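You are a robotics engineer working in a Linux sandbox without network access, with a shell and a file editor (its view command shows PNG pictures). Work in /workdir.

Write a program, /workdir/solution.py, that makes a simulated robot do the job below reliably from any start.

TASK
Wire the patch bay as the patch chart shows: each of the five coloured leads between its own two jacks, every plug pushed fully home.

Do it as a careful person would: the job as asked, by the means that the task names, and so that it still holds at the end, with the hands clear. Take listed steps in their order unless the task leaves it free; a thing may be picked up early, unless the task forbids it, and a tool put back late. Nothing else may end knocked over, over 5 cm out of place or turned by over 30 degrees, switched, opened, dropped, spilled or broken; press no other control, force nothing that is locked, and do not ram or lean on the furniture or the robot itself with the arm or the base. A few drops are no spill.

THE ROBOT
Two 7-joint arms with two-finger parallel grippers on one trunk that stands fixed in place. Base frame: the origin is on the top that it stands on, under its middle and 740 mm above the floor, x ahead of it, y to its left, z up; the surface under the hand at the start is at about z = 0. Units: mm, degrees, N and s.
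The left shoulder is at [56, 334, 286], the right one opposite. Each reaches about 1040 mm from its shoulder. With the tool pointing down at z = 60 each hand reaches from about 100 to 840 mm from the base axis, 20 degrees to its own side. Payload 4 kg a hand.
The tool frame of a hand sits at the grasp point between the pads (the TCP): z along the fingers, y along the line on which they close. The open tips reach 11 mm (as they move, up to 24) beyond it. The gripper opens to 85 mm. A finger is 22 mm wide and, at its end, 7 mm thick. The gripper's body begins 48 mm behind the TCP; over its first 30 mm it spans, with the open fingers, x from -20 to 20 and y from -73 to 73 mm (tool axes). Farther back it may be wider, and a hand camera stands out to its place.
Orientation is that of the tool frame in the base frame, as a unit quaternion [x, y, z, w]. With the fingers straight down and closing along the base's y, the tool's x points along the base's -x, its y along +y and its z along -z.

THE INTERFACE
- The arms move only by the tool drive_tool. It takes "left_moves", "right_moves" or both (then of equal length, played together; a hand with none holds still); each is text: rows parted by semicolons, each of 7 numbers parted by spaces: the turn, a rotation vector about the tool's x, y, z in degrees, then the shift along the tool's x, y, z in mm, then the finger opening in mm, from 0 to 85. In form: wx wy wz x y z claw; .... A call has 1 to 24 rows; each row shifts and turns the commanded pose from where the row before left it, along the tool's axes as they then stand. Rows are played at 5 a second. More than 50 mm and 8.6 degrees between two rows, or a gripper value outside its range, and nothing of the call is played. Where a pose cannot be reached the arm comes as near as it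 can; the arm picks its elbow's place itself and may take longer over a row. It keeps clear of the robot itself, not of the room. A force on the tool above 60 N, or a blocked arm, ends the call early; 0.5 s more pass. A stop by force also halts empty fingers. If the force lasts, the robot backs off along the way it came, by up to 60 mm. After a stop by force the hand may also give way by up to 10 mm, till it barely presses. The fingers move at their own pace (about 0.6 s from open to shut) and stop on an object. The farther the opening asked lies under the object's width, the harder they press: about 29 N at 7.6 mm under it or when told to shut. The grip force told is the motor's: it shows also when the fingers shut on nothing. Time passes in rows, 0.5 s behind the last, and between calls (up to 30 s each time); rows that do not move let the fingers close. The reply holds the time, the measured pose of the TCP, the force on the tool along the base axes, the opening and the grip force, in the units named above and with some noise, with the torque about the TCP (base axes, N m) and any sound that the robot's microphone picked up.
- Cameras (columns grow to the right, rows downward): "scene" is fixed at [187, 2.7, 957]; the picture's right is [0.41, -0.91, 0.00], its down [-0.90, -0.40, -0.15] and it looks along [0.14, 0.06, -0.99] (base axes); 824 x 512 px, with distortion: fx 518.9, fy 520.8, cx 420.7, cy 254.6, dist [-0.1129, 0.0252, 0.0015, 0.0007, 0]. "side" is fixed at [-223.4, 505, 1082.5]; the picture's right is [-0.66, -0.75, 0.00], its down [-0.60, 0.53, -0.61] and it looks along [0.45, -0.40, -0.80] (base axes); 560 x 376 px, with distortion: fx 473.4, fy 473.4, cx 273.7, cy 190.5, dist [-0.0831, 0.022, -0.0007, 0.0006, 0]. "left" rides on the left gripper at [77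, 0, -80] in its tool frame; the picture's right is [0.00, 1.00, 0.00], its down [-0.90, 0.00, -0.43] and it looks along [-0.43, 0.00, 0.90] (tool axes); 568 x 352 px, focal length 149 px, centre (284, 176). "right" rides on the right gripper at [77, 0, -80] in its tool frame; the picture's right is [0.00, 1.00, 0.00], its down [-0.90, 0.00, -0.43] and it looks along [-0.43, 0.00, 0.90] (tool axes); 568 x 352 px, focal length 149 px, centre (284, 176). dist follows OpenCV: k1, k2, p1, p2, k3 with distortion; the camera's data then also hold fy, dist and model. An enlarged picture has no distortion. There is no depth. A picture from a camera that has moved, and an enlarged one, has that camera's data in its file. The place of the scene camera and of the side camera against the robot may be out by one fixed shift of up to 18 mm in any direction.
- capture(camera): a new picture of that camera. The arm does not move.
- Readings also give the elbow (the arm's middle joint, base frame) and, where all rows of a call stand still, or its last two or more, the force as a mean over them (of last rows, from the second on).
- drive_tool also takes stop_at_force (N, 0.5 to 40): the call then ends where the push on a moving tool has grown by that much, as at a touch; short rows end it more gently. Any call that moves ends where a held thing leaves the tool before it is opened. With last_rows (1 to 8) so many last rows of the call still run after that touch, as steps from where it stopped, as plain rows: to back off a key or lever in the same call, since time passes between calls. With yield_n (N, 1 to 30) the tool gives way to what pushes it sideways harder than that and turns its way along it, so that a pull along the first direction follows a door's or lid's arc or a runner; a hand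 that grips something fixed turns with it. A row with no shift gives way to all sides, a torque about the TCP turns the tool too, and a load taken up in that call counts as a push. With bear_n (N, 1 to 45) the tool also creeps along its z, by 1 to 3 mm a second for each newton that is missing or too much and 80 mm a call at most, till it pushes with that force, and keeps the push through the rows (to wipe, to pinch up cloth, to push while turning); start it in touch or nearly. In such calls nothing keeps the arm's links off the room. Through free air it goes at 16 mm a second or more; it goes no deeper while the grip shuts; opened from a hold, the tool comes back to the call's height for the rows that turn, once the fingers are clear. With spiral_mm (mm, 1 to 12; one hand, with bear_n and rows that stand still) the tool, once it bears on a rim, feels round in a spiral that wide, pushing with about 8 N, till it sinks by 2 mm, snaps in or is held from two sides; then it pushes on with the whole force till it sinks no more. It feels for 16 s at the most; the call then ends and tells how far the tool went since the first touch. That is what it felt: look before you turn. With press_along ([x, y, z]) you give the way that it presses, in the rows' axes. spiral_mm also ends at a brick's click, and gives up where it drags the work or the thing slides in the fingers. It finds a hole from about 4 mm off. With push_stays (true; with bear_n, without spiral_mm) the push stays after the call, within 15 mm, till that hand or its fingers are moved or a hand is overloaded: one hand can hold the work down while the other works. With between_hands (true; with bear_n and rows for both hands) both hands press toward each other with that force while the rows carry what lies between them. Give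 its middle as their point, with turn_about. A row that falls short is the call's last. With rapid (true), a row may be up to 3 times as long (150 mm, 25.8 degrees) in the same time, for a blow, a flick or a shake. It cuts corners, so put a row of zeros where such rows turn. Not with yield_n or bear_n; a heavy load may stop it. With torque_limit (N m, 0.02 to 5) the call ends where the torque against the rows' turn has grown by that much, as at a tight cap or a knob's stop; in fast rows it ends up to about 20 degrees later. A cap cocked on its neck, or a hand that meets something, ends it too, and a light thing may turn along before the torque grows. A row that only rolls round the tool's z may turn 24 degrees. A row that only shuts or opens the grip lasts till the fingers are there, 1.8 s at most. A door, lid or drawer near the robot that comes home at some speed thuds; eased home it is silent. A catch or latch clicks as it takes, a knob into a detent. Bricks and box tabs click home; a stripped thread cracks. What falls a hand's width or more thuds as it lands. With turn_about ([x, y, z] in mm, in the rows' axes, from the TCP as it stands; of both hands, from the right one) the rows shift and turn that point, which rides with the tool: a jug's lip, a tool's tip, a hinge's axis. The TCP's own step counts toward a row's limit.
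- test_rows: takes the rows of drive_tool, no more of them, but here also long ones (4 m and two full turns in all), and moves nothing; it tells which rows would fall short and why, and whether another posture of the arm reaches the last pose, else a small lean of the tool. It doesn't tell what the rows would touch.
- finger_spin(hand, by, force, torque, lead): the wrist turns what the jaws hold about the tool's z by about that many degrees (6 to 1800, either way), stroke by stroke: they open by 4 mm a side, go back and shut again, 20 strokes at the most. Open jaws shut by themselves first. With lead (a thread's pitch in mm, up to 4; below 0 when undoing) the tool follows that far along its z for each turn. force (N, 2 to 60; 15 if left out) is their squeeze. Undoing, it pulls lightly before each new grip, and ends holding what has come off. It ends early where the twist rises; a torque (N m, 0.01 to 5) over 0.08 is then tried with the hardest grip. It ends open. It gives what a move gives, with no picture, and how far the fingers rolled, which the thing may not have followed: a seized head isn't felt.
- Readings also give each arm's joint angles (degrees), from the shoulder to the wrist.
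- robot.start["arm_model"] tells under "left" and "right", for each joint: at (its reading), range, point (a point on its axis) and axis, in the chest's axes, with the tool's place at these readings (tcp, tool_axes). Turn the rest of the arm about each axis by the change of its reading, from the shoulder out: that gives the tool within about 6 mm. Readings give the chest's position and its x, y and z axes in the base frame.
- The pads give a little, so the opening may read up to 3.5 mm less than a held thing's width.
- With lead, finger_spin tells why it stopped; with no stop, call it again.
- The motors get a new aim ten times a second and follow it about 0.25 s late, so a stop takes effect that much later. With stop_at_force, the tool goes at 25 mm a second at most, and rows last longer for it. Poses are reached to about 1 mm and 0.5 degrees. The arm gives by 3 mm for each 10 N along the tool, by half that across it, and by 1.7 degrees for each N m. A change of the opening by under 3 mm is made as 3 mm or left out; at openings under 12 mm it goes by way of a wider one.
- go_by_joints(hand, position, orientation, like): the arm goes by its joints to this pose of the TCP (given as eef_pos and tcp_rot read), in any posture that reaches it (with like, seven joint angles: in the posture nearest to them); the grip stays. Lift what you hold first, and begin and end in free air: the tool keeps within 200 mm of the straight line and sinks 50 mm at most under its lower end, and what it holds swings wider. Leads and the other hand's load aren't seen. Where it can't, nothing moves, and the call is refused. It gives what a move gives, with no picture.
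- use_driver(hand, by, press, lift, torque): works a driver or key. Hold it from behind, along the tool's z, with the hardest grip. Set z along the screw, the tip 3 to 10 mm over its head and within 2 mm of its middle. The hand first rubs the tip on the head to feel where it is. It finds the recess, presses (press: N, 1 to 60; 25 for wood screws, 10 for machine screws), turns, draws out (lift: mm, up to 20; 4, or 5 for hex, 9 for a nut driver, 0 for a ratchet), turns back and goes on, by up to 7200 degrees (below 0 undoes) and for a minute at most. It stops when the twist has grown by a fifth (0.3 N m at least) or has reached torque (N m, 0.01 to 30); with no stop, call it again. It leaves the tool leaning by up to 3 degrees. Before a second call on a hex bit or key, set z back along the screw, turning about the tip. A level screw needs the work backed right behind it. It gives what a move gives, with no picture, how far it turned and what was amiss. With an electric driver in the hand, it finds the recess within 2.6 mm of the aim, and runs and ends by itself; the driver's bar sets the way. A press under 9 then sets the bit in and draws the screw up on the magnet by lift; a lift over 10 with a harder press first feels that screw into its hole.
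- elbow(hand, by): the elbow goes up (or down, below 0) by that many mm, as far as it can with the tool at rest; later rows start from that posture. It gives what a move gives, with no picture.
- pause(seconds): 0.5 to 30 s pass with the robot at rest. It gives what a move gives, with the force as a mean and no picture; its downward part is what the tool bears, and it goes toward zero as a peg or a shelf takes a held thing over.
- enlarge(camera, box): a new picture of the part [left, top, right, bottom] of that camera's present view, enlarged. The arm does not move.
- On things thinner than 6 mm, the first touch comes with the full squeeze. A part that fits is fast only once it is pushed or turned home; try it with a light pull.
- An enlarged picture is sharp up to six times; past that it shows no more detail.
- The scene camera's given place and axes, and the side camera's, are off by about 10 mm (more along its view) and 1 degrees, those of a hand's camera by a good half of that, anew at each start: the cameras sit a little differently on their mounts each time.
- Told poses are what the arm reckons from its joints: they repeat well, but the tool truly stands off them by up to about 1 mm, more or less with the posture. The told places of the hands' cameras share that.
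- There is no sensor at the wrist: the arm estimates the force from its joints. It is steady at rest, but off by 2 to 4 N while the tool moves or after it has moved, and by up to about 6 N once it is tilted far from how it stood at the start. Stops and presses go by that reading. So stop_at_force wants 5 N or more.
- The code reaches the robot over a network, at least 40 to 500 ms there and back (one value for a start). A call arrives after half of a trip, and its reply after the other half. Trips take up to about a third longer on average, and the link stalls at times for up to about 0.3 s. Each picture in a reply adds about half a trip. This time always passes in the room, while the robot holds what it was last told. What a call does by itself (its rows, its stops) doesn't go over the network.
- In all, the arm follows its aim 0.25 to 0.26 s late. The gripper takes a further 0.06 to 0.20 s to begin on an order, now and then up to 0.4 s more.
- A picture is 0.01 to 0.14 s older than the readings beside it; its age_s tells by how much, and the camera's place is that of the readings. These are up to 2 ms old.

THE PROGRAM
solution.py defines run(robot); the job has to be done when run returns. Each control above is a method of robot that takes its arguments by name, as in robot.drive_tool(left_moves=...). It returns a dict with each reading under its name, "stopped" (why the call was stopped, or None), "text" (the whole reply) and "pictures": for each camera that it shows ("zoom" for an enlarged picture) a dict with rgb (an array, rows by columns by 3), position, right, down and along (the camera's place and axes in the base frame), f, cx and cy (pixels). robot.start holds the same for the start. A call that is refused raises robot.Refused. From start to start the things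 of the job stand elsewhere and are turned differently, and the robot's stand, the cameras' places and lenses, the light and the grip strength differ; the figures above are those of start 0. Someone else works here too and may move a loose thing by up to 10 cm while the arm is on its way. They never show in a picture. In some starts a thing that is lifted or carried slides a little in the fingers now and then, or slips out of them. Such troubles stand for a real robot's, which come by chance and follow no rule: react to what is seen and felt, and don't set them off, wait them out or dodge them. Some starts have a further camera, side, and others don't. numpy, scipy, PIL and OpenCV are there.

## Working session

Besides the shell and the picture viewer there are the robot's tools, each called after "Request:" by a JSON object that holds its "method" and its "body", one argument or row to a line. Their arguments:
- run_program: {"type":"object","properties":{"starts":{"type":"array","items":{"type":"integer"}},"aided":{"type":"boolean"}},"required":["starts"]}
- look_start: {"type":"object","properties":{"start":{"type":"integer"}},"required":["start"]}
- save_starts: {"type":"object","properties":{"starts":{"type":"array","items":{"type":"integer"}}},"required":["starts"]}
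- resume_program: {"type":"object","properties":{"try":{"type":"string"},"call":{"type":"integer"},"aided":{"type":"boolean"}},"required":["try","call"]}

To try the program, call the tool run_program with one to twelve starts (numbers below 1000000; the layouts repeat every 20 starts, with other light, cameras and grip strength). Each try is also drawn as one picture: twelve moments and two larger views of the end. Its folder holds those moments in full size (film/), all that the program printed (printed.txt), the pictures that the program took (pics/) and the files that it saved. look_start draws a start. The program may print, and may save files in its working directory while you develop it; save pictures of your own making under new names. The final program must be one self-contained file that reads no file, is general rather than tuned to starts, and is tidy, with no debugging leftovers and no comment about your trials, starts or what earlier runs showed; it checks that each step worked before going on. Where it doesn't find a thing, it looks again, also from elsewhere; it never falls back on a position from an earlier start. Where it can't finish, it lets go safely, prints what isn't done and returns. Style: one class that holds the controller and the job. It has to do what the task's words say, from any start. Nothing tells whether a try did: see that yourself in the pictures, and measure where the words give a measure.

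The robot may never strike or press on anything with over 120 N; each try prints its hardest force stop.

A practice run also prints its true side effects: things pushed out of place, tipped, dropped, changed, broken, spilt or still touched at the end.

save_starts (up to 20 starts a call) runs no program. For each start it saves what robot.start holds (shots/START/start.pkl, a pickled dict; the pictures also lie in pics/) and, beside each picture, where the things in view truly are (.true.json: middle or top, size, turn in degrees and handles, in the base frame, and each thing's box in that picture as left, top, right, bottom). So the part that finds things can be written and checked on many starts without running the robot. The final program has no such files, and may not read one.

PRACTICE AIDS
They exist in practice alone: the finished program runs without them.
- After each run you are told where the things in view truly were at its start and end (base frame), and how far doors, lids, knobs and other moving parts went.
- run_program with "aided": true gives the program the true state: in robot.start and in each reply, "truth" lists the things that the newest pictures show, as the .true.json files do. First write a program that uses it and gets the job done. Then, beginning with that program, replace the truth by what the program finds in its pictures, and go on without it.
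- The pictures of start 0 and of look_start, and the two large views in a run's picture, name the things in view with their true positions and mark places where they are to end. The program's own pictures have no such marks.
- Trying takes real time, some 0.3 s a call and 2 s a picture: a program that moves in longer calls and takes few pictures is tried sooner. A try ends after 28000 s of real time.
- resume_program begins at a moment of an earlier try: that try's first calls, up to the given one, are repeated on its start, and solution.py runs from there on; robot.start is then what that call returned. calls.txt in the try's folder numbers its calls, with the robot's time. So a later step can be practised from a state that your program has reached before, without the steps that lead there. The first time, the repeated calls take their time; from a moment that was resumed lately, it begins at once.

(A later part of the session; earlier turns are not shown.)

View /workdir/v/a.png

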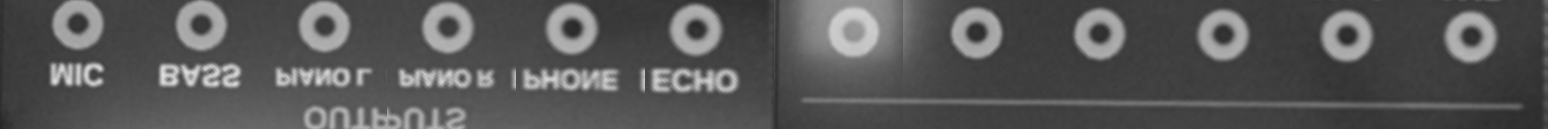

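```bash
cd /workdir && ls && wc -l src/* && cat build.sh && cat src/a_head.py src/b_arm.py
```

```text
base.py
bays.pkl
build.sh
ch.py
col.py
dev.py
exp1.py
exp2.py
exp3.py
exp4.py
exp5.py
feas.py
kin.py
mont.py
off1.py
pics
runs
shots
shp.py
solution.py
src
start0
t_cal.py
t_col.py
t_find.py
t_hold.py
t_lay.py
t_pair.py
t_plan.py
tile.py
tr.py
v
vis1.py
  243 src/a_head.py
  219 src/b_arm.py
   67 src/c_move.py
  257 src/d_see.py
  204 src/e_plugs.py
  147 src/f_plan.py
  222 src/g_job.py
   68 src/z_dev.py
   27 src/z_test1.py
 1454 total
#!/bin/sh
cat src/[a-y]_*.py src/${1:-z_dev}.py > solution.py && python -c "import solution"
"""Wire a patch bay as its chart shows.

Each plug is taken with the hand at a slant, stood upright and pushed into its
jack. The hand cameras find the bay, the chart and the plugs, and every move is
tried on a model of the arm and the desk before it is made.

Lengths are in mm. A "stance" is a pose of the tool as six numbers: x, y, z,
heading (the side that the camera is on), lean (about that heading) and slant
(of the fingers toward that heading), the angles in degrees.
"""
import cv2
import numpy as np
from scipy.optimize import least_squares, linear_sum_assignment
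from scipy.spatial.transform import Rotation

HANDS = ("left", "right")
UP = np.array([0.0, 0.0, 1.0])
TOOL_DOWN = np.diag([1.0, -1.0, -1.0])
CAMERA_AT = np.array([77.0, 0.0, -80.0])

# The bay, in its own frame: origin in the middle of its top, y toward the outputs.
BAY_HALF = np.array([137.0, 67.0])
BAY_TOP = 53.0
MAP_STEP = 0.5
JACKS = np.array([[39.0 * (col - 2.5), 24.0 * row, 0.0] for row in (1, -1) for col in range(6)])

# The chart, in its own frame: origin in the middle of its front foot, y toward its back.
CHART_LEAN = np.radians(26.5)
CHART_HALF_WIDTH, CHART_DEPTH, CHART_TOP = 210.0, 193.0, 265.0
CHART_PANEL_AT, CHART_PANEL_HALF = 197.0, np.array([127.0, 68.0])
CHART_DOTS = JACKS[:, :2] * 1.025

# A plug, along its axis from the middle of its barrel.
BARREL_RADIUS, PIN_RADIUS = 7.0, 3.175
BOOT_END, BARREL_HALF, PIN_TIP = -28.0, 18.0, 48.0


def plug_outline():
    """Points of a plug's outline: along its axis, across, off toward its rim, and the weight of each.

    Rows of the first kind lie on its sides, the others on the far half or the near half of a rim.
    """
    sides = [(t, s * r, 0.0, w) for s in (-1, 1) for t, r, w in (
        *((t, BARREL_RADIUS, 1.0) for t in np.linspace(-16, 16, 9)),
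        *((t, PIN_RADIUS, 0.8) for t in np.linspace(21, 45, 7)), (-26, 3.3, 0.5), (-23.5, 3.7, 0.5), (-21, 4.1, 0.5))]
    outer = [(t, s * u, np.sqrt(r * r - u * u), w) for s in (-1, 1) for t, r, u, w in (
        (18, 7, 4.3, 1), (18, 7, 5.6, 1), (-18, 6.6, 5.4, 1), (48, 1.9, 0.4, 1.5), (48, 1.9, 1.3, 1.5))]
    near = [(t, s * u, np.sqrt(r * r - u * u), w) for s in (-1, 1) for t, r, u, w in (
        (18, 7, 0.8, 1), (18, 7, 2.3, 1), (-18, 6.6, 1, 1), (-18, 6.6, 3, 1), (-28, 3, 0.5, 1), (-28, 3, 1.5, 1))]
    return np.array(sides + outer + near), np.repeat([0, 1, 2], [len(sides), len(outer), len(near)])


OUTLINE, OUTLINE_KIND = plug_outline()

# Colours as log(R/G) and log(B/G), counted from those of the bay's grey top.
HUES = {"green": (-0.66, -0.52), "blue": (-0.38, 0.58), "white": (0.01, -0.04),
        "red": (0.95, -0.1), "yellow": (0.2, -1.1)}

PAD_HALF, PAD_END = 11.0, 23.5
GAP = 23.0          # finger opening round a plug
SAFE_Z = 215.0      # tool height for travel
CARRY_TIP = 82.0    # a carried pin's height over the bay


def mirrored(balls, axis):
    balls = np.array(balls, float)
    other = balls.copy()
    other[:, axis] *= -1
    return np.vstack([balls, other])


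# The hand as balls (x, y, z, radius) in the tool frame, the fingers' ends first.
HAND_BALLS = np.vstack([
    mirrored(mirrored([[6.5, 14.5, 19, 4.5], [6, 15.5, 9, 6], [6, 16.5, -3, 7], [6, 17.5, -14, 7]], 0), 1),
    mirrored(mirrored([[6, 30.5, -24, 9], [11, 18, -26, 10], [6, 43, -42, 11], [6, 55, -64, 13],
                       [10, 16, -48, 12], [6, 40, -76, 13]], 0), 1),
    mirrored([[-43, 8, -86, 16], [-43, 8, -112, 16], [60, 28, -135, 29]], 1),
    [[79, 0, -94, 26], [52, 0, -112, 18], [55, 0, -150, 30], [0, 0, -105, 43], [0, 0, -140, 45],
     [0, 0, -180, 45], [0, 0, -220, 48], [0, 0, -265, 56], [0, 0, -310, 58]]])
FINGER_BALLS = 16


def unit(v):
    return v / np.linalg.norm(v, axis=-1, keepdims=True)


def level(heading):
    """The level unit vector of a heading."""
    angle = np.radians(heading)
    return np.stack([np.cos(angle), np.sin(angle), np.zeros_like(angle)], -1)


def heading_of(v):
    return np.degrees(np.arctan2(v[..., 1], v[..., 0]))


def wrap(angle):
    return (angle + 180.0) % 360.0 - 180.0


def turned(heading):
    """The axes, as columns, of a level frame with this heading."""
    x = level(np.asarray(heading, float))
    return np.stack([x, np.cross(UP, x), np.broadcast_to(UP, x.shape)], -1)


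def axes_of(stance):
    angles = np.asarray(stance, float)[..., 3:] * [1, 1, -1]
    matrix = Rotation.from_euler("ZXY", angles.reshape(-1, 3), degrees=True).as_matrix()
    return matrix.reshape(angles.shape + (3,)) @ TOOL_DOWN


def stance_of(place, axes):
    angles = Rotation.from_matrix(axes @ TOOL_DOWN).as_euler("ZXY", degrees=True)
    return np.r_[place, angles * [1, 1, -1]]


def stance_with(point, place, heading, slant, lean=0.0):
    """The stance that puts a point of the tool frame at a place."""
    stance = np.r_[0.0, 0.0, 0.0, heading, lean, slant]
    stance[:3] = place - axes_of(stance) @ point
    return stance


def shifted(stance, shift):
    return stance + np.r_[shift, 0.0, 0.0, 0.0]


def raised(stance, height):
    return shifted(stance, UP * max(height - stance[2], 0.0))


def side_steps(stance, sweep):
    """Two stances for a pair of pictures, to the left and right of one."""
    return [shifted(stance, axes_of(stance)[:, 1] * sweep * side) for side in (-0.5, 0.5)]


def in_rows(stances, step=45.0, turn=7.5):
    """Cuts the straight ways between stances into steps that fit a row each."""
    rows = [stances[0]]
    for a, b in zip(stances, stances[1:]):
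        count = max(np.linalg.norm(b[:3] - a[:3]) / step, np.linalg.norm(b[3:] - a[3:]) / turn)
        if count > 1e-6:
            rows.extend(np.linspace(a, b, int(np.ceil(count)) + 1)[1:])
    return np.array(rows)


def to_segment(points, a, b):
    along = np.clip((points - a) @ (b - a) / ((b - a) @ (b - a)), 0.0, 1.0)
    return np.linalg.norm(points - a - along[..., None] * (b - a), axis=-1)


def project(picture, points):
    ray = points - picture["position"]
    depth = np.maximum(ray @ picture["along"], 1.0)
    x, y = ray @ picture["right"] / depth, ray @ picture["down"] / depth
    if "dist" in picture:
        r2 = np.minimum(x * x + y * y, 1.5)
        gain = 1 + picture["dist"][0] * r2 + picture["dist"][1] * r2 * r2
        x, y = x * gain, y * gain
    return np.stack([picture["cx"] + picture["f"] * x,
                     picture["cy"] + picture.get("fy", picture["f"]) * y], -1)


def ray_of(picture, pixel):
    x, y = (np.asarray(pixel) - [picture["cx"], picture["cy"]]).T / picture["f"]
    return unit(picture["along"] + np.multiply.outer(x, picture["right"]) + np.multiply.outer(y, picture["down"]))


def sample(picture, image, points, how=cv2.INTER_LINEAR):
    """An image's values where the points lie in it; 0 outside it."""
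    pixels = project(picture, points).astype(np.float32)
    values = cv2.remap(image, pixels.reshape(-1, *pixels.shape[-2:]), None, how)
    return values.reshape(points.shape[:-1] + image.shape[2:])


def grid(half, step):
    """Points of the plane z = 0 round its origin, as rows by columns by 3."""
    x, y = np.meshgrid(*(np.arange(-round(h / step), round(h / step) + 1) * step for h in half))
    return np.stack([x, y, np.zeros_like(x)], -1)


def log_grey(picture):
    return np.log(picture["rgb"].astype(np.float32).mean(2) + 8)


def log_hue(rgb, cast=(0.0, 0.0)):
    """log(R/G) and log(B/G) less a camera's cast, and the log of the brightest channel."""
    log = np.log(rgb.astype(np.float32) + 8)
    return log[..., 0] - log[..., 1] - cast[0], log[..., 2] - log[..., 1] - cast[1], log.max(-1)


def hold_way(hold):
    """The way that the pin points in the tool frame; a hold is the barrel's x and z there and its angle."""
    angle = np.radians(hold[..., 2])
    return np.stack([np.sin(angle), np.zeros_like(angle), np.cos(angle)], -1)


def held_point(hold, along=0.0):
    """A point of a held plug's axis in the tool frame."""
    return np.stack([hold[..., 0], np.zeros_like(hold[..., 0]), hold[..., 1]], -1) + along * hold_way(hold)


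def fine_detail(grey, blur):
    """What is left of a top view without its shading and glare; 0 where it shows nothing."""
    seen = cv2.erode((grey > 0).astype(np.float32), np.ones((5, 5)))
    smooth = cv2.GaussianBlur(grey * seen, (0, 0), blur) / (cv2.GaussianBlur(seen, (0, 0), blur) + 1e-6)
    return np.tanh((grey - smooth) / 0.25) * seen


def pin_way(plugs):
    """The way that the pin points, for plugs given as x, y, z, heading and rise."""
    rise = np.radians(plugs[..., 4:5])
    return level(plugs[..., 3]) * np.cos(rise) + UP * np.sin(rise)


def ramp(x, low, high):
    return np.clip((x - low) / (high - low), 0.0, 1.0)


class PatchBayJob:
    """The controller and the job."""

    def __init__(self, robot):
        self.robot = robot
        self.readings = robot.start
        self.random = np.random.default_rng(0)
        chest, axes = np.array(robot.start["chest position"]), np.array(robot.start["chest axes"])
        self.models = {hand: self.arm_model(robot.start["arm_model"][hand], chest, axes) for hand in HANDS}
        self.openings = dict.fromkeys(HANDS, 85.0)
        self.parked = set()
        self.snapped = False    # whether a plug was heard to snap home
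        self.active = None      # the hand at work
        self.casts = {}         # hand: its camera's colour cast
        self.print_map = None   # the fine detail of the bay's top
        self.mounts = {}        # hand: how its camera truly sits against its told place
        self.bay = None         # x, y, heading
        self.chart = None       # x, y, heading
        self.wiring = {}        # colour: its two jacks
        self.seated = {}        # jack: colour
        self.desk = []          # points known to lie on the desk
        self.loose = {colour: [] for colour in HUES}         # colour: its loose plugs as last seen

    # ------------------------------------------------------------ arm model

    @staticmethod
    def arm_model(told, chest, axes):
        spins = unit(np.array(told["axis"]) @ axes)
        return {"at": np.radians(told["at"]), "range": np.radians(told["range"]),
                "points": chest + np.array(told["point"]) @ axes, "spins": spins,
                "skews": np.array([np.cross(np.eye(3), spin) for spin in spins]),
                "tcp": chest + np.array(told["tcp"]) @ axes,
                "axes": Rotation.from_matrix((np.array(told["tool_axes"]) @ axes).T).as_matrix()}

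    def forward(self, hand, joints):
        """Tool place and axes, joint places and joint axes for a batch of postures."""
        model = self.models[hand]
        turn, shift = np.tile(np.eye(3), (len(joints), 1, 1)), np.zeros((len(joints), 3))
        points, spins = [], []
        for angle, point, spin, skew in zip((joints - model["at"]).T, model["points"], model["spins"], model["skews"]):
            points.append(turn @ point + shift)
            spins.append(turn @ spin)
            angle = angle[:, None, None]
            turn = turn @ (np.eye(3) + np.sin(angle) * skew + (1 - np.cos(angle)) * (skew @ skew))
            shift = points[-1] - turn @ point
        return turn @ model["tcp"] + shift, turn @ model["axes"], np.stack(points, 1), np.stack(spins, 1)

    def step_toward(self, hand, joints, stances):
        """One least-squares step of a batch of postures, as the arm takes it, and how far off they were."""
        place, axes, points, spins = self.forward(hand, joints)
        twist = Rotation.from_matrix(axes_of(stances) @ axes.transpose(0, 2, 1)).as_rotvec()
        error = np.hstack([(stances[:, :3] - place) / 1000, twist])
        motion = np.concatenate([np.cross(spins, place[:, None] - points) / 1000, spins], 2)
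        low, high = self.models[hand]["range"].T
        free = np.ones(joints.shape)
        for _ in range(2):
            weighted = motion * free[..., None]
            system = motion.transpose(0, 2, 1) @ weighted + 1e-4 * np.eye(6)
            change = np.clip((weighted @ np.linalg.solve(system, error[..., None]))[..., 0], -0.5, 0.5)
            free[(joints + change < low) | (joints + change > high)] = 1e-4
        return np.clip(joints + change, low, high), np.linalg.norm(error * [1000, 1000, 1000, 200, 200, 200], axis=1)

    def posture(self, hand):
        return np.radians(self.readings[hand + "_joint angles"])

    def tool(self, hand):
        axes = Rotation.from_quat(self.readings[hand + "_tcp_rot"]).as_matrix()
        return np.array(self.readings[hand + "_eef_pos"], float), axes

    def stance(self, hand, near=0.0):
        """The hand's stance, with its heading within half a turn of the one given."""
        stance = stance_of(*self.tool(hand))
        stance[3] = near + wrap(stance[3] - near)
        return stance

    # ------------------------------------------------------------ clearances

    def on_bay(self, points):
        return np.r_[self.bay[:2], BAY_TOP] + points @ turned(self.bay[2]).T

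    def in_bay(self, points):
        return (points - np.r_[self.bay[:2], BAY_TOP]) @ turned(self.bay[2])

    def room_distance(self, points):
        """How far points are from the bay, its plugs, the chart and the wall behind the chart."""
        local = self.in_bay(points)
        out = np.concatenate([np.abs(local[..., :2]) - BAY_HALF, local[..., 2:]], -1)
        distance = np.linalg.norm(np.maximum(out, 0), axis=-1) + np.minimum(out.max(-1), 0)
        over = np.maximum(local[..., 2] - (BARREL_HALF - BOOT_END), 0) ** 2
        for jack in self.seated:
            aside = (local[..., 0] - JACKS[jack, 0]) ** 2 + (local[..., 1] - JACKS[jack, 1]) ** 2
            distance = np.minimum(distance, np.sqrt(aside + over) - BARREL_RADIUS)
        return np.minimum(distance, self.chart_distance(points) - 8)

    def chart_distance(self, points):
        """How far points are from the chart and from the wall behind it."""
        x, y, z = np.moveaxis((points - np.r_[self.chart[:2], 0]) @ turned(self.chart[2]), -1, 0)
        ahead = z * np.sin(CHART_LEAN) - y * np.cos(CHART_LEAN)
        chart = np.maximum(np.maximum(np.abs(x) - CHART_HALF_WIDTH, z - CHART_TOP), ahead)
        return np.minimum(chart, CHART_DEPTH - y)

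    def body_distance(self, hand, points):
        """How far points are from the mast, the arms' feet and the other arm, unless that is yet to be parked."""
        other = HANDS[hand == "left"]
        rods = [([-100, 0, 80], [45, 0, 80], 42), ([0, 0, 0], [0, 0, 60], 48), ([0, 0, 100], [-200, 0, 950], 30)]
        for model in self.models.values():
            rods.append((model["points"][1] * [1, 1, 0], model["points"][1], 55))
        if other != self.active:
            tool, _, joints, _ = self.forward(other, self.posture(other)[None])
            chain = [*joints[0, [1, 3, 5]], tool[0]]
            rods += [(a, b, 75) for a, b in zip(chain, chain[1:])]
        return np.min([to_segment(points, np.array(a, float), np.array(b, float)) - r for a, b, r in rods], 0)

    def hand_clearance(self, hand, places, axes):
        """The least room round the hand in each pose; the fingers' ends may touch the desk."""
        points = places[..., None, :] + HAND_BALLS[:, :3] @ np.swapaxes(axes, -1, -2)
        distance = self.room_distance(points)
        rest = points[..., FINGER_BALLS:, :]
        distance[..., FINGER_BALLS:] = np.min(
            [distance[..., FINGER_BALLS:], rest[..., 2], self.body_distance(hand, rest)], 0)
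        return (distance - HAND_BALLS[:, 3]).min(-1)

    def arm_clearance(self, hand, joints):
        """The least room round the elbow and forearm in each posture."""
        points = self.forward(hand, joints)[2]
        points = np.stack([(points[:, 1] + 2 * points[:, 3]) / 3, points[:, 3],
                           (points[:, 3] + points[:, 4]) / 2, points[:, 4], points[:, 5]], 1)
        distance = np.min([self.room_distance(points), self.body_distance(hand, points), points[..., 2]], 0)
        return distance.min(1) - 58

    # ------------------------------------------------------------ planning

    def follow(self, hand, joints, routes):
        """Plays routes on the model from these postures: each one's strain, inf where it fails."""
        limits = self.models[hand]["range"]
        length = max(map(len, routes))
        routes = np.array([np.vstack([route, np.tile(route[-1], (length - len(route), 1))]) for route in routes])
        joints, strain = joints.copy(), np.zeros(len(routes))
        for row in range(length):
            live = np.flatnonzero(np.isfinite(strain))
            if not len(live):
                break
            now = joints[live]
            for _ in range(3):
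                now, error = self.step_toward(hand, now, routes[live, row])
            slack = np.degrees(np.minimum(now - limits[:, 0], limits[:, 1] - now))
            room = self.arm_clearance(hand, now)
            jump = np.degrees(np.abs(now - joints[live]).max(1))
            cost = (ramp(slack.min(1), 12, 0) + 2 * ramp(slack[:, [3, 5]].min(1), 8, 0) + 2 * ramp(room, 30, 0)
                    + ramp(np.degrees(now[:, 3]), 40, 15) + ramp(jump, 14, 30))
            cost[(error > 1.5) | (room < 0) | (jump > 30)] = np.inf
            joints[live], strain[live] = now, np.maximum(strain[live], cost)
        return strain

    def postures_for(self, hand, stances):
        """For each stance, elbow-up postures with the elbow swung differently; NaN where there is none."""
        foot = self.models[hand]["points"][1]
        wrists = stances[:, :3] - 310 * axes_of(stances)[..., 2] - foot
        spin = self.models[hand]["spins"][0, 2]
        found = []
        for swing in (0, -35, 35, -70, 70):
            joints = np.tile(np.radians([0.0, 30, swing, 95, 0, 60, 0]), (len(stances), 1))
            place, _, points, _ = self.forward(hand, joints[:1])
            joints[:, 0] = np.radians(wrap(spin * (heading_of(wrists) - heading_of(points[0, 5] - foot))))
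            place, axes, _, spins = self.forward(hand, joints)
            want = axes_of(stances)[..., 0]
            joints[:, 6] = np.clip(np.arctan2(np.sum(np.cross(axes[..., 0], want) * spins[:, 6], 1),
                                              np.sum(axes[..., 0] * want, 1)), -3.0, 3.0)
            for _ in range(14):
                joints, error = self.step_toward(hand, joints, stances)
            joints[error > 0.5] = np.nan
            found.append(joints)
        return np.stack(found, 1)

    def swing_is_clear(self, hand, start, end):
        """Whether the arm stays clear, and near the straight line, while its joints go from start to end."""
        joints = np.linspace(start, end, 25)
        places, axes, _, _ = self.forward(hand, joints)
        return (places[:, 2].min() > min(places[0, 2], places[-1, 2]) - 40
                and to_segment(places, places[0], places[-1] + 0.01).max() < 180
                and self.hand_clearance(hand, places, axes).min() > 0 and self.arm_clearance(hand, joints).min() > 0)

    def reachable(self, hand, stances):
        """Which of these stances the arm can take with its elbow and forearm clear."""
        if not len(stances):
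            return np.zeros(0, bool)
        postures = self.postures_for(hand, np.array(stances))
        room = self.arm_clearance(hand, np.nan_to_num(postures).reshape(-1, 7)).reshape(len(stances), -1)
        return np.any((room > 0) & np.isfinite(postures[..., 0]), 1)

    def choose(self, options):
        """The cheapest option that its arm can play, with its "lead_in" and "swing" filled in; or None.

        An option has a hand, a cost and a route of stances. The hand rises, comes over the route's
        beginning, either in a straight line or by a swing of its joints, and sinks to it.
        """
        options = sorted(options, key=lambda option: option["cost"])
        for first in range(0, min(len(options), 200), 40):
            ranked = [plan for hand in HANDS for plan in self.ways_into(
                hand, [option for option in options[first:first + 40] if option["hand"] == hand])]
            for plan in sorted(ranked, key=lambda plan: plan["cost"]):
                hand = plan["hand"]
                if plan["swing"] is None or self.swing_is_clear(hand, self.risen_posture(hand), plan["swing"]):
                    return plan
        return None

    def ways_into(self, hand, options):
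        """A plan for each way in which the arm can come to an option's route and play it."""
        options = [option for option in options if self.route_clearance(hand, option["route"]) >= 0]
        if not options:
            return []
        here, posture = self.stance(hand), self.posture(hand)
        tops = np.array([raised(option["route"][0], SAFE_Z) for option in options])
        trials = []
        for option, top, postures in zip(options, tops, self.postures_for(hand, tops)):
            for laps in (-360, 0, 360):
                start = np.r_[here[:3], top[3] + wrap(here[3] - top[3]) + laps, here[4:]]
                lead_in = [start, raised(start, SAFE_Z), top]
                rows = in_rows(lead_in)[1:]
                if abs(start[3] - top[3]) < 300 and (not len(rows) or self.route_clearance(hand, rows) >= 0):
                    trials.append((dict(option, lead_in=lead_in, swing=None), posture, len(rows) / 50))
            trials += [(dict(option, lead_in=[top], swing=joints), joints, 0.4 + np.abs(joints - posture).max() / 4)
                       for joints in postures if np.isfinite(joints).all()]
        if not trials:
            return []
        strains = self.follow(hand, np.array([joints for _, joints, _ in trials]),
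                              [in_rows([*plan["lead_in"], *plan["route"]]) for plan, _, _ in trials])
        return [dict(plan, cost=plan["cost"] + effort + strain)
                for (plan, _, effort), strain in zip(trials, strains) if np.isfinite(strain)]

    def risen_posture(self, hand):
        joints = self.posture(hand)[None]
        here = self.stance(hand)
        for stance in in_rows([here, raised(here, SAFE_Z)]):
            for _ in range(2):
                joints, _ = self.step_toward(hand, joints, stance[None])
        return joints[0]

    def route_clearance(self, hand, route):
        rows = in_rows(route, step=45.01, turn=7.51)
        return self.hand_clearance(hand, rows[:, :3], axes_of(rows)).min()
```

```bash
cd /workdir && cat src/c_move.py src/d_see.py
```

```text
    # ------------------------------------------------------------ motion

    def row_texts(self, hand, stances, step=45.0, turn=7.5):
        """The rows that take the hand from where it is through the stances."""
        rows = in_rows([self.stance(hand, stances[0][3]), *stances], step, turn)
        axes = axes_of(rows)
        back = axes[:-1].transpose(0, 2, 1)
        turns = Rotation.from_matrix(back @ axes[1:]).as_rotvec(degrees=True) if len(rows) > 1 else []
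        shifts = (back @ np.diff(rows[:, :3], axis=0)[..., None])[..., 0]
        return [" ".join(f"{x:.3f}" for x in (*w, *s, self.openings[hand])) for w, s in zip(turns, shifts)]

    def drive(self, hand, rows, **guard):
        """Plays rows; False if the robot stopped them early."""
        for first in range(0, len(rows), 24):
            self.readings = self.robot.drive_tool(**{hand + "_moves": ";".join(rows[first:first + 24])}, **guard)
            self.snapped |= "snap" in self.readings["text"]
            if self.readings["stopped"]:
                return False
        return True

    def move(self, hand, stances, step=45.0, turn=7.5, **guard):
        """Goes through the stances; False if the hand did not arrive."""
        if not self.drive(hand, self.row_texts(hand, stances, step, turn), **guard):
            return False
        miss = self.stance(hand, stances[-1][3]) - stances[-1]
        return np.linalg.norm(miss[:3]) < 5 and np.linalg.norm(miss[3:]) < 3

    def set_fingers(self, hand, opening):
        self.openings[hand] = opening
        self.drive(hand, [f"0 0 0 0 0 0 {opening}"] * 2)

    def begin(self, plan):
        """Brings the hand to the first stance of a chosen plan."""
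        hand, lead_in = plan["hand"], plan["lead_in"]
        self.parked.discard(hand)
        if plan["swing"] is not None:
            self.move(hand, [raised(self.stance(hand), SAFE_Z)])
            try:
                self.readings = self.robot.go_by_joints(
                    hand=hand, position=lead_in[0][:3].tolist(), like=np.degrees(plan["swing"]).tolist(),
                    orientation=Rotation.from_matrix(axes_of(lead_in[0])).as_quat().tolist())
            except self.robot.Refused:
                return False
        return self.move(hand, [*lead_in, plan["route"][0]])

    def park(self, hand):
        """Draws a hand up beside its own shoulder, on the side away from the other arm."""
        if hand in self.parked:
            return
        side = 1 if hand == "left" else -1
        foot = self.models[hand]["points"][1] * [1, 1, 0]
        heading = self.stance(hand)[3]
        options = []
        for bearing in side * np.arange(-15.0, 91.0, 15.0):
            for turn in (0, -60, 60, -120, 120, 180):
                stance = np.r_[foot + 260 * level(bearing) + 400 * UP, heading + turn, 0, 0]
                if self.route_clearance(hand, [stance]) > 40:
                    options.append({"hand": hand, "route": [stance], "cost": abs(bearing - 75 * side) / 20})
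        plan = self.choose(options)
        if plan and self.begin(plan):
            self.parked.add(hand)

    def take_turn(self, hand):
        """Clears the other arm out of this one's way."""
        self.park(HANDS[hand == "left"])
        self.active = hand

    # ------------------------------------------------------------ pictures

    def corrected(self, picture, mount):
        """The picture with its camera's place and axes set right by a mount's shift and turn."""
        axes = np.column_stack([picture["right"], picture["down"], picture["along"]])
        right, down, along = (axes @ Rotation.from_rotvec(mount[3:], degrees=True).as_matrix()).T
        return dict(picture, position=picture["position"] + axes @ mount[:3], right=right, down=down, along=along)

    def told_camera(self, hand):
        """The hand's camera as it stands now, from its place on the tool at the start."""
        start = self.robot.start
        first = start["pictures"][hand]
        place, axes = self.tool(hand)
        turn = axes @ Rotation.from_quat(start[hand + "_tcp_rot"]).as_matrix().T
        return dict(first, position=place + turn @ (first["position"] - start[hand + "_eef_pos"]),
                    **{axis: turn @ first[axis] for axis in ("right", "down", "along")})

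    def photograph(self, hand, points, radius):
        """An enlarged picture of these points and of what lies within the radius round them."""
        mount = self.mounts.get(hand, np.zeros(6))
        camera = self.corrected(self.told_camera(hand), mount)
        around = np.reshape(points, (-1, 1, 3)) + radius * np.array(
            [camera["right"], -camera["right"], camera["down"], -camera["down"]])
        pixels = project(camera, around.reshape(-1, 3))
        size = np.array(camera["rgb"].shape[1::-1], float)
        low, high = np.clip(pixels.min(0), 0, size), np.clip(pixels.max(0), 0, size)
        half = size / 2 * np.clip(((high - low) / size).max(), 1 / 6, 1)
        middle = np.clip((low + high) / 2, half, size - half)
        box = [int(x) for x in np.rint(np.r_[middle - half, middle + half])]
        told = self.robot.enlarge(camera=hand, box=box)["pictures"]["zoom"]
        return dict(self.corrected(told, mount), cast=self.casts.get(hand))

    def views_of(self, hand, target, distance, slants=(0.0, 20.0, 35.0), sweep=0.0):
        """Options that hold the hand's camera this far from a target and then sweep it sideways."""
        options = []
        for heading in self.stance(hand)[3] + np.arange(-180.0, 180.0, 22.5):
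            for slant in slants:
                stance = stance_with(CAMERA_AT + [0, 0, distance], target, heading, slant)
                route = side_steps(stance, sweep)
                if self.route_clearance(hand, route) > 10:
                    options.append({"hand": hand, "route": route, "cost": slant / 30})
        return options

    def search(self, score, start, spread, rounds=12, count=200):
        """Climbs a score by random trials in a narrowing cloud; the best trial and its score."""
        best, cloud = np.array(start, float), np.diag(np.square(spread, dtype=float))
        for _ in range(rounds):
            trials = self.random.multivariate_normal(best, cloud, count)
            trials[0] = best
            scores = score(trials)
            order = np.argsort(-scores)
            steps = trials[order[:count // 8]] - best
            best, cloud = trials[order[0]], 0.25 * cloud + 0.6 * steps.T @ steps / len(steps)
        return best, scores[order[0]]

    # ------------------------------------------------------------ the bay

    @staticmethod
    def ring_map(grey, step):
        """How much each pixel of a top view looks like the middle of a jack."""
        reach = int(13 / step)
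        radius = np.hypot(*np.mgrid[-reach:reach + 1, -reach:reach + 1]) * step

        def band(inner, outer):
            weights = np.clip(np.minimum(radius - inner, outer - radius) / step + 0.5, 0, 1)
            return cv2.filter2D(grey, -1, weights / weights.sum())

        ring = band(4.5, 7.5)
        seen = cv2.erode((grey > 0).astype(np.float32), np.ones(radius.shape))
        return np.minimum(ring - band(9, 12), 2 * (ring - band(-9, 2.5))) * seen

    def find_bay(self, picture, middle, half):
        """The bay's x, y and heading from its grid of jacks, and the share of them that show."""
        step = 1.5
        points = grid(np.add(half, 105), step) + np.r_[middle, BAY_TOP]
        rings = np.clip(self.ring_map(sample(picture, log_grey(picture), points), step) / 0.15, -0.3, 1)
        rings = cv2.GaussianBlur(cv2.dilate(rings, np.ones((3, 3))), (0, 0), 1)
        edge, (rows, cols) = int(105 / step), rings.shape
        best = (None, -1.0)
        for heading in np.arange(-200.0, -20.0, 1.5):
            offsets = np.rint(JACKS @ turned(heading).T / step).astype(int)
            total = sum(rings[edge + j:rows - edge + j, edge + i:cols - edge + i] for i, j, _ in offsets)
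            _, value, _, (col, row) = cv2.minMaxLoc(total / len(JACKS))
            if value > best[1]:
                best = (np.r_[points[row + edge, col + edge, :2], heading], value)
        return best

    def ring_sightings(self, picture, bay):
        """The jacks that show plainly in a picture, and their pixels."""
        step = 0.33
        marks, pixels = [], []
        for jack in JACKS:
            points = np.r_[bay[:2], BAY_TOP] + (jack + grid((21, 21), step)) @ turned(bay[2]).T
            grey = sample(picture, log_grey(picture), points)
            if grey.min() == 0:
                continue
            radius = np.hypot(*np.mgrid[-33:34, -33:34]) * step
            ring = ramp(radius, 2.7, 4.3) * ramp(radius, 8.8, 7.2)
            match = cv2.matchTemplate(grey, ring.astype(np.float32), cv2.TM_CCOEFF_NORMED)
            quality, offset = self.peak(match)
            if quality > 0.7:
                marks.append(jack)
                pixels.append(project(picture, points[len(points) // 2, len(points) // 2]
                                      + turned(bay[2]) @ np.r_[offset * step, 0]))
        return np.reshape(marks, (-1, 3)), np.reshape(pixels, (-1, 2))

    @staticmethod
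    def peak(match):
        """The height of a map's peak and its place from the map's middle, to a part of a pixel."""
        _, height, _, (col, row) = cv2.minMaxLoc(match)
        if not (0 < row < match.shape[0] - 1 and 0 < col < match.shape[1] - 1):
            return 0.0, np.zeros(2)
        lines = np.array([match[row, col - 1:col + 2], match[row - 1:row + 2, col]])
        fine = (lines[:, 2] - lines[:, 0]) / np.maximum(4 * lines[:, 1] - 2 * lines[:, 0] - 2 * lines[:, 2], 1e-9)
        return height, [col, row] + fine - (np.array(match.shape[::-1]) - 1) / 2

    @staticmethod
    def top_points(pose, marks):
        """Marks of the bay's top in the base frame, for a pose of x, y, heading, rise and two tilts."""
        tilt = Rotation.from_rotvec([pose[4], pose[5], 0], degrees=True).as_matrix()
        return np.r_[pose[:2], BAY_TOP + pose[3]] + marks @ (turned(pose[2]) @ tilt).T

    def calibrate(self, hand):
        """Looks at the jacks from several sides and works out how the hand's camera sits on its mount."""
        self.take_turn(hand)
        self.mounts.pop(hand, None)
        sightings, seen_from = [], []
        for _ in range(7):
            options = self.views_of(hand, self.on_bay(np.zeros(3)), 230.0 if len(sightings) % 2 else 290.0)
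            for option in options if seen_from else ():
                apart = (Rotation.from_matrix(axes_of(option["route"][0])) * Rotation.concatenate(seen_from).inv())
                option["cost"] = -np.minimum(np.degrees(apart.magnitude()), 75).min() / 15
            plan = self.choose(options)
            if not plan:
                break
            self.begin(plan)
            seen_from.append(Rotation.from_matrix(self.tool(hand)[1]))
            picture = self.photograph(hand, self.on_bay(JACKS), 60.0)
            bay, share = self.find_bay(picture, self.bay[:2], (130, 130))
            if share < 0.5:
                continue
            if np.linalg.norm(bay[:2] - self.bay[:2]) > 25:
                sightings = []
            self.bay = bay
            marks, pixels = self.ring_sightings(picture, bay)
            if len(marks) >= 6:
                sightings.append((picture, marks, pixels))
            if len(sightings) == 4:
                break
        if len(sightings) < 3:
            return False

        def misfit(x):
            misses = [(project(self.corrected(picture, x[:6]), self.top_points(x[6:], marks)) - pixels).ravel()
                      for picture, marks, pixels in sightings]
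            return np.r_[np.concatenate(misses), x[:3] / 6, x[3:6] / 1.0, x[9] / 0.5, x[10:] / 0.3]

        fit = least_squares(misfit, np.r_[np.zeros(6), self.bay, np.zeros(3)], loss="soft_l1")
        self.mounts[hand], self.bay = fit.x[:6], fit.x[6:9]
        pictures = [self.corrected(picture, fit.x[:6]) for picture, _, _ in sightings]
        self.learn_top(hand, pictures, self.top_points(fit.x[6:], grid(BAY_HALF - [14, 3], MAP_STEP)))
        return True

    def learn_top(self, hand, pictures, points):
        """Notes the camera's cast on the bay's grey top and, the first time, the print on that top."""
        colours = np.vstack([sample(picture, picture["rgb"], points[::8, ::8]).reshape(-1, 3) for picture in pictures])
        self.casts[hand] = np.median(log_hue(colours[colours.max(1) > 0])[:2], 1)
        if self.print_map is None:
            details = [fine_detail(sample(picture, log_grey(picture), points), 4 / MAP_STEP) for picture in pictures]
            self.print_map = np.mean(details, 0).astype(np.float32)

    def match_top(self, picture, bay, reach, shrink, window=np.s_[:, :]):
        """How well the print on the bay's top fits a picture near a pose, and the shift that fits best."""
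        step = MAP_STEP * shrink
        known = cv2.GaussianBlur(self.print_map, (0, 0), shrink / 2)[window][::shrink, ::shrink]
        corner = grid(BAY_HALF - [14, 3], MAP_STEP)[window][0, 0]
        border = int(reach / step)
        rows, cols = np.mgrid[-border:known.shape[0] + border, -border:known.shape[1] + border] * step
        points = self.top_points(np.r_[bay, 0, 0, 0], corner + np.stack([cols, rows, 0 * rows], -1))
        grey = cv2.GaussianBlur(log_grey(picture), (0, 0), shrink / 3)
        seen = fine_detail(sample(picture, grey, points), 4 / step)
        energy = cv2.matchTemplate(seen * seen, np.ones_like(known), cv2.TM_CCORR)
        own = np.sum(known * known)
        quality, offset = self.peak(cv2.matchTemplate(seen, known, cv2.TM_CCORR) / np.sqrt(own * np.maximum(energy, own)))
        return quality, (turned(bay[2]) @ np.r_[offset * step, 0])

    def track_bay(self, picture):
        """Brings the bay's pose up to date from a picture; False if it doesn't show there."""
        for reach, turns in ((12, np.arange(-2.0, 2.1, 1.0)), (130, np.arange(-45.0, 45.1, 1.5))):
            poses = self.bay + np.outer(turns, UP)
            qualities, shifts = zip(*(self.match_top(picture, pose, reach, 3) for pose in poses))
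            best = int(np.argmax(qualities))
            self.last_quality = qualities[best]
            if qualities[best] > 0.25 and 0 < best < len(poses) - 1:
                low, high, next_high = qualities[best - 1:best + 2]
                turn = (turns[1] - turns[0]) * (next_high - low) / (4 * high - 2 * low - 2 * next_high)
                self.bay = poses[best] + shifts[best] + turn * UP
                return True
        return False

    def jack_place(self, picture, jack):
        """Where a jack is, from the print and the rings near it."""
        col, row = np.rint((JACKS[jack, :2] + BAY_HALF - [14, 3]) / MAP_STEP).astype(int)
        reach = int(42 / MAP_STEP)
        window = np.s_[max(row - reach, 0):row + reach, max(col - reach, 0):col + reach]
        quality, shift = self.match_top(picture, self.bay, 4, 1, window)
        self.last_quality = (self.last_quality, quality, shift)
        return self.on_bay(JACKS[jack]) + (shift if quality > 0.25 else 0)

    # ------------------------------------------------------------ the chart

    @staticmethod
    def on_chart(charts, spots):
        """Spots of the chart's face, counted from the middle of its diagram, for a batch of chart poses."""
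        up_face = spots[:, 1] + CHART_PANEL_AT
        local = np.column_stack([spots[:, 0], up_face * np.sin(CHART_LEAN), up_face * np.cos(CHART_LEAN)])
        return (charts * [1, 1, 0])[:, None] + local @ turned(charts[:, 2]).transpose(0, 2, 1)

    def find_chart(self, pictures):
        """The chart's x, y and heading, from its dark diagram on the pale card, and how plainly it shows."""
        along = np.linspace(-0.9, 0.9, 8)
        rim = np.vstack([[(t, s) for t in along for s in (-1, 1)], [(s, t) for t in along[1:-1] for s in (-1, 1)]])
        normals = np.where(np.abs(rim) == 1, rim, 0)
        dark = [rim * CHART_PANEL_HALF - normals * inset for inset in (3, 8)]
        pale = [rim * CHART_PANEL_HALF + normals * [wide, high] for wide, high in ((4, 3), (30, 5), (65, 4))]
        greys = [cv2.GaussianBlur(log_grey(picture), (0, 0), 1.0) for picture in pictures]

        def score(charts):
            total = 0.0
            for picture, grey in zip(pictures, greys):
                inside = sample(picture, grey, self.on_chart(charts, np.vstack(dark))).reshape(len(charts), 2, -1)
                outside = sample(picture, grey, self.on_chart(charts, np.vstack(pale))).reshape(len(charts), 3, -1)
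                contrast = ramp(outside[:, :, None] - inside[:, None], 0.1, 0.8) * (inside[:, None] > 0)
                total = total + contrast.mean((1, 2, 3))
            return total / len(pictures)

        aside, behind, turn = np.meshgrid(np.arange(-260, 261, 20), np.arange(90, 350, 6), np.arange(-21, 22, 6))
        places = self.on_bay(np.stack([aside, behind, 0 * turn], -1).reshape(-1, 3))
        charts = np.column_stack([places[:, :2], self.bay[2] + turn.ravel()])
        starts = charts[np.argsort(-score(charts))[:4]]
        return max((self.search(score, start, [8, 8, 3]) for start in starts), key=lambda found: found[1])

    def read_chart(self, picture):
        """Each colour's two jacks, from the dots of the diagram; None if they don't read plainly."""
        spots = (CHART_DOTS[:, None] + grid((3, 3), 1.5)[..., :2].reshape(-1, 2)).reshape(-1, 2)
        colours = sample(picture, picture["rgb"], self.on_chart(self.chart[None], spots)).reshape(len(JACKS), -1, 3)
        red, blue, light = log_hue(np.median(colours, 1), picture["cast"])
        names = list(HUES)
        hues = np.array([HUES[name] for name in names for _ in range(2)])
        cost = np.hypot(red[:, None] - hues[:, 0], blue[:, None] - hues[:, 1])
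        whites = [name == "white" for name in names for _ in range(2)]
        cost[:, whites] += (light.max() - light)[:, None]
        dots, slots = linear_sum_assignment(cost)
        if cost[dots, slots].max() > 0.55:
            return None
        return {name: sorted(dots[slots // 2 == k].tolist()) for k, name in enumerate(names)}
```

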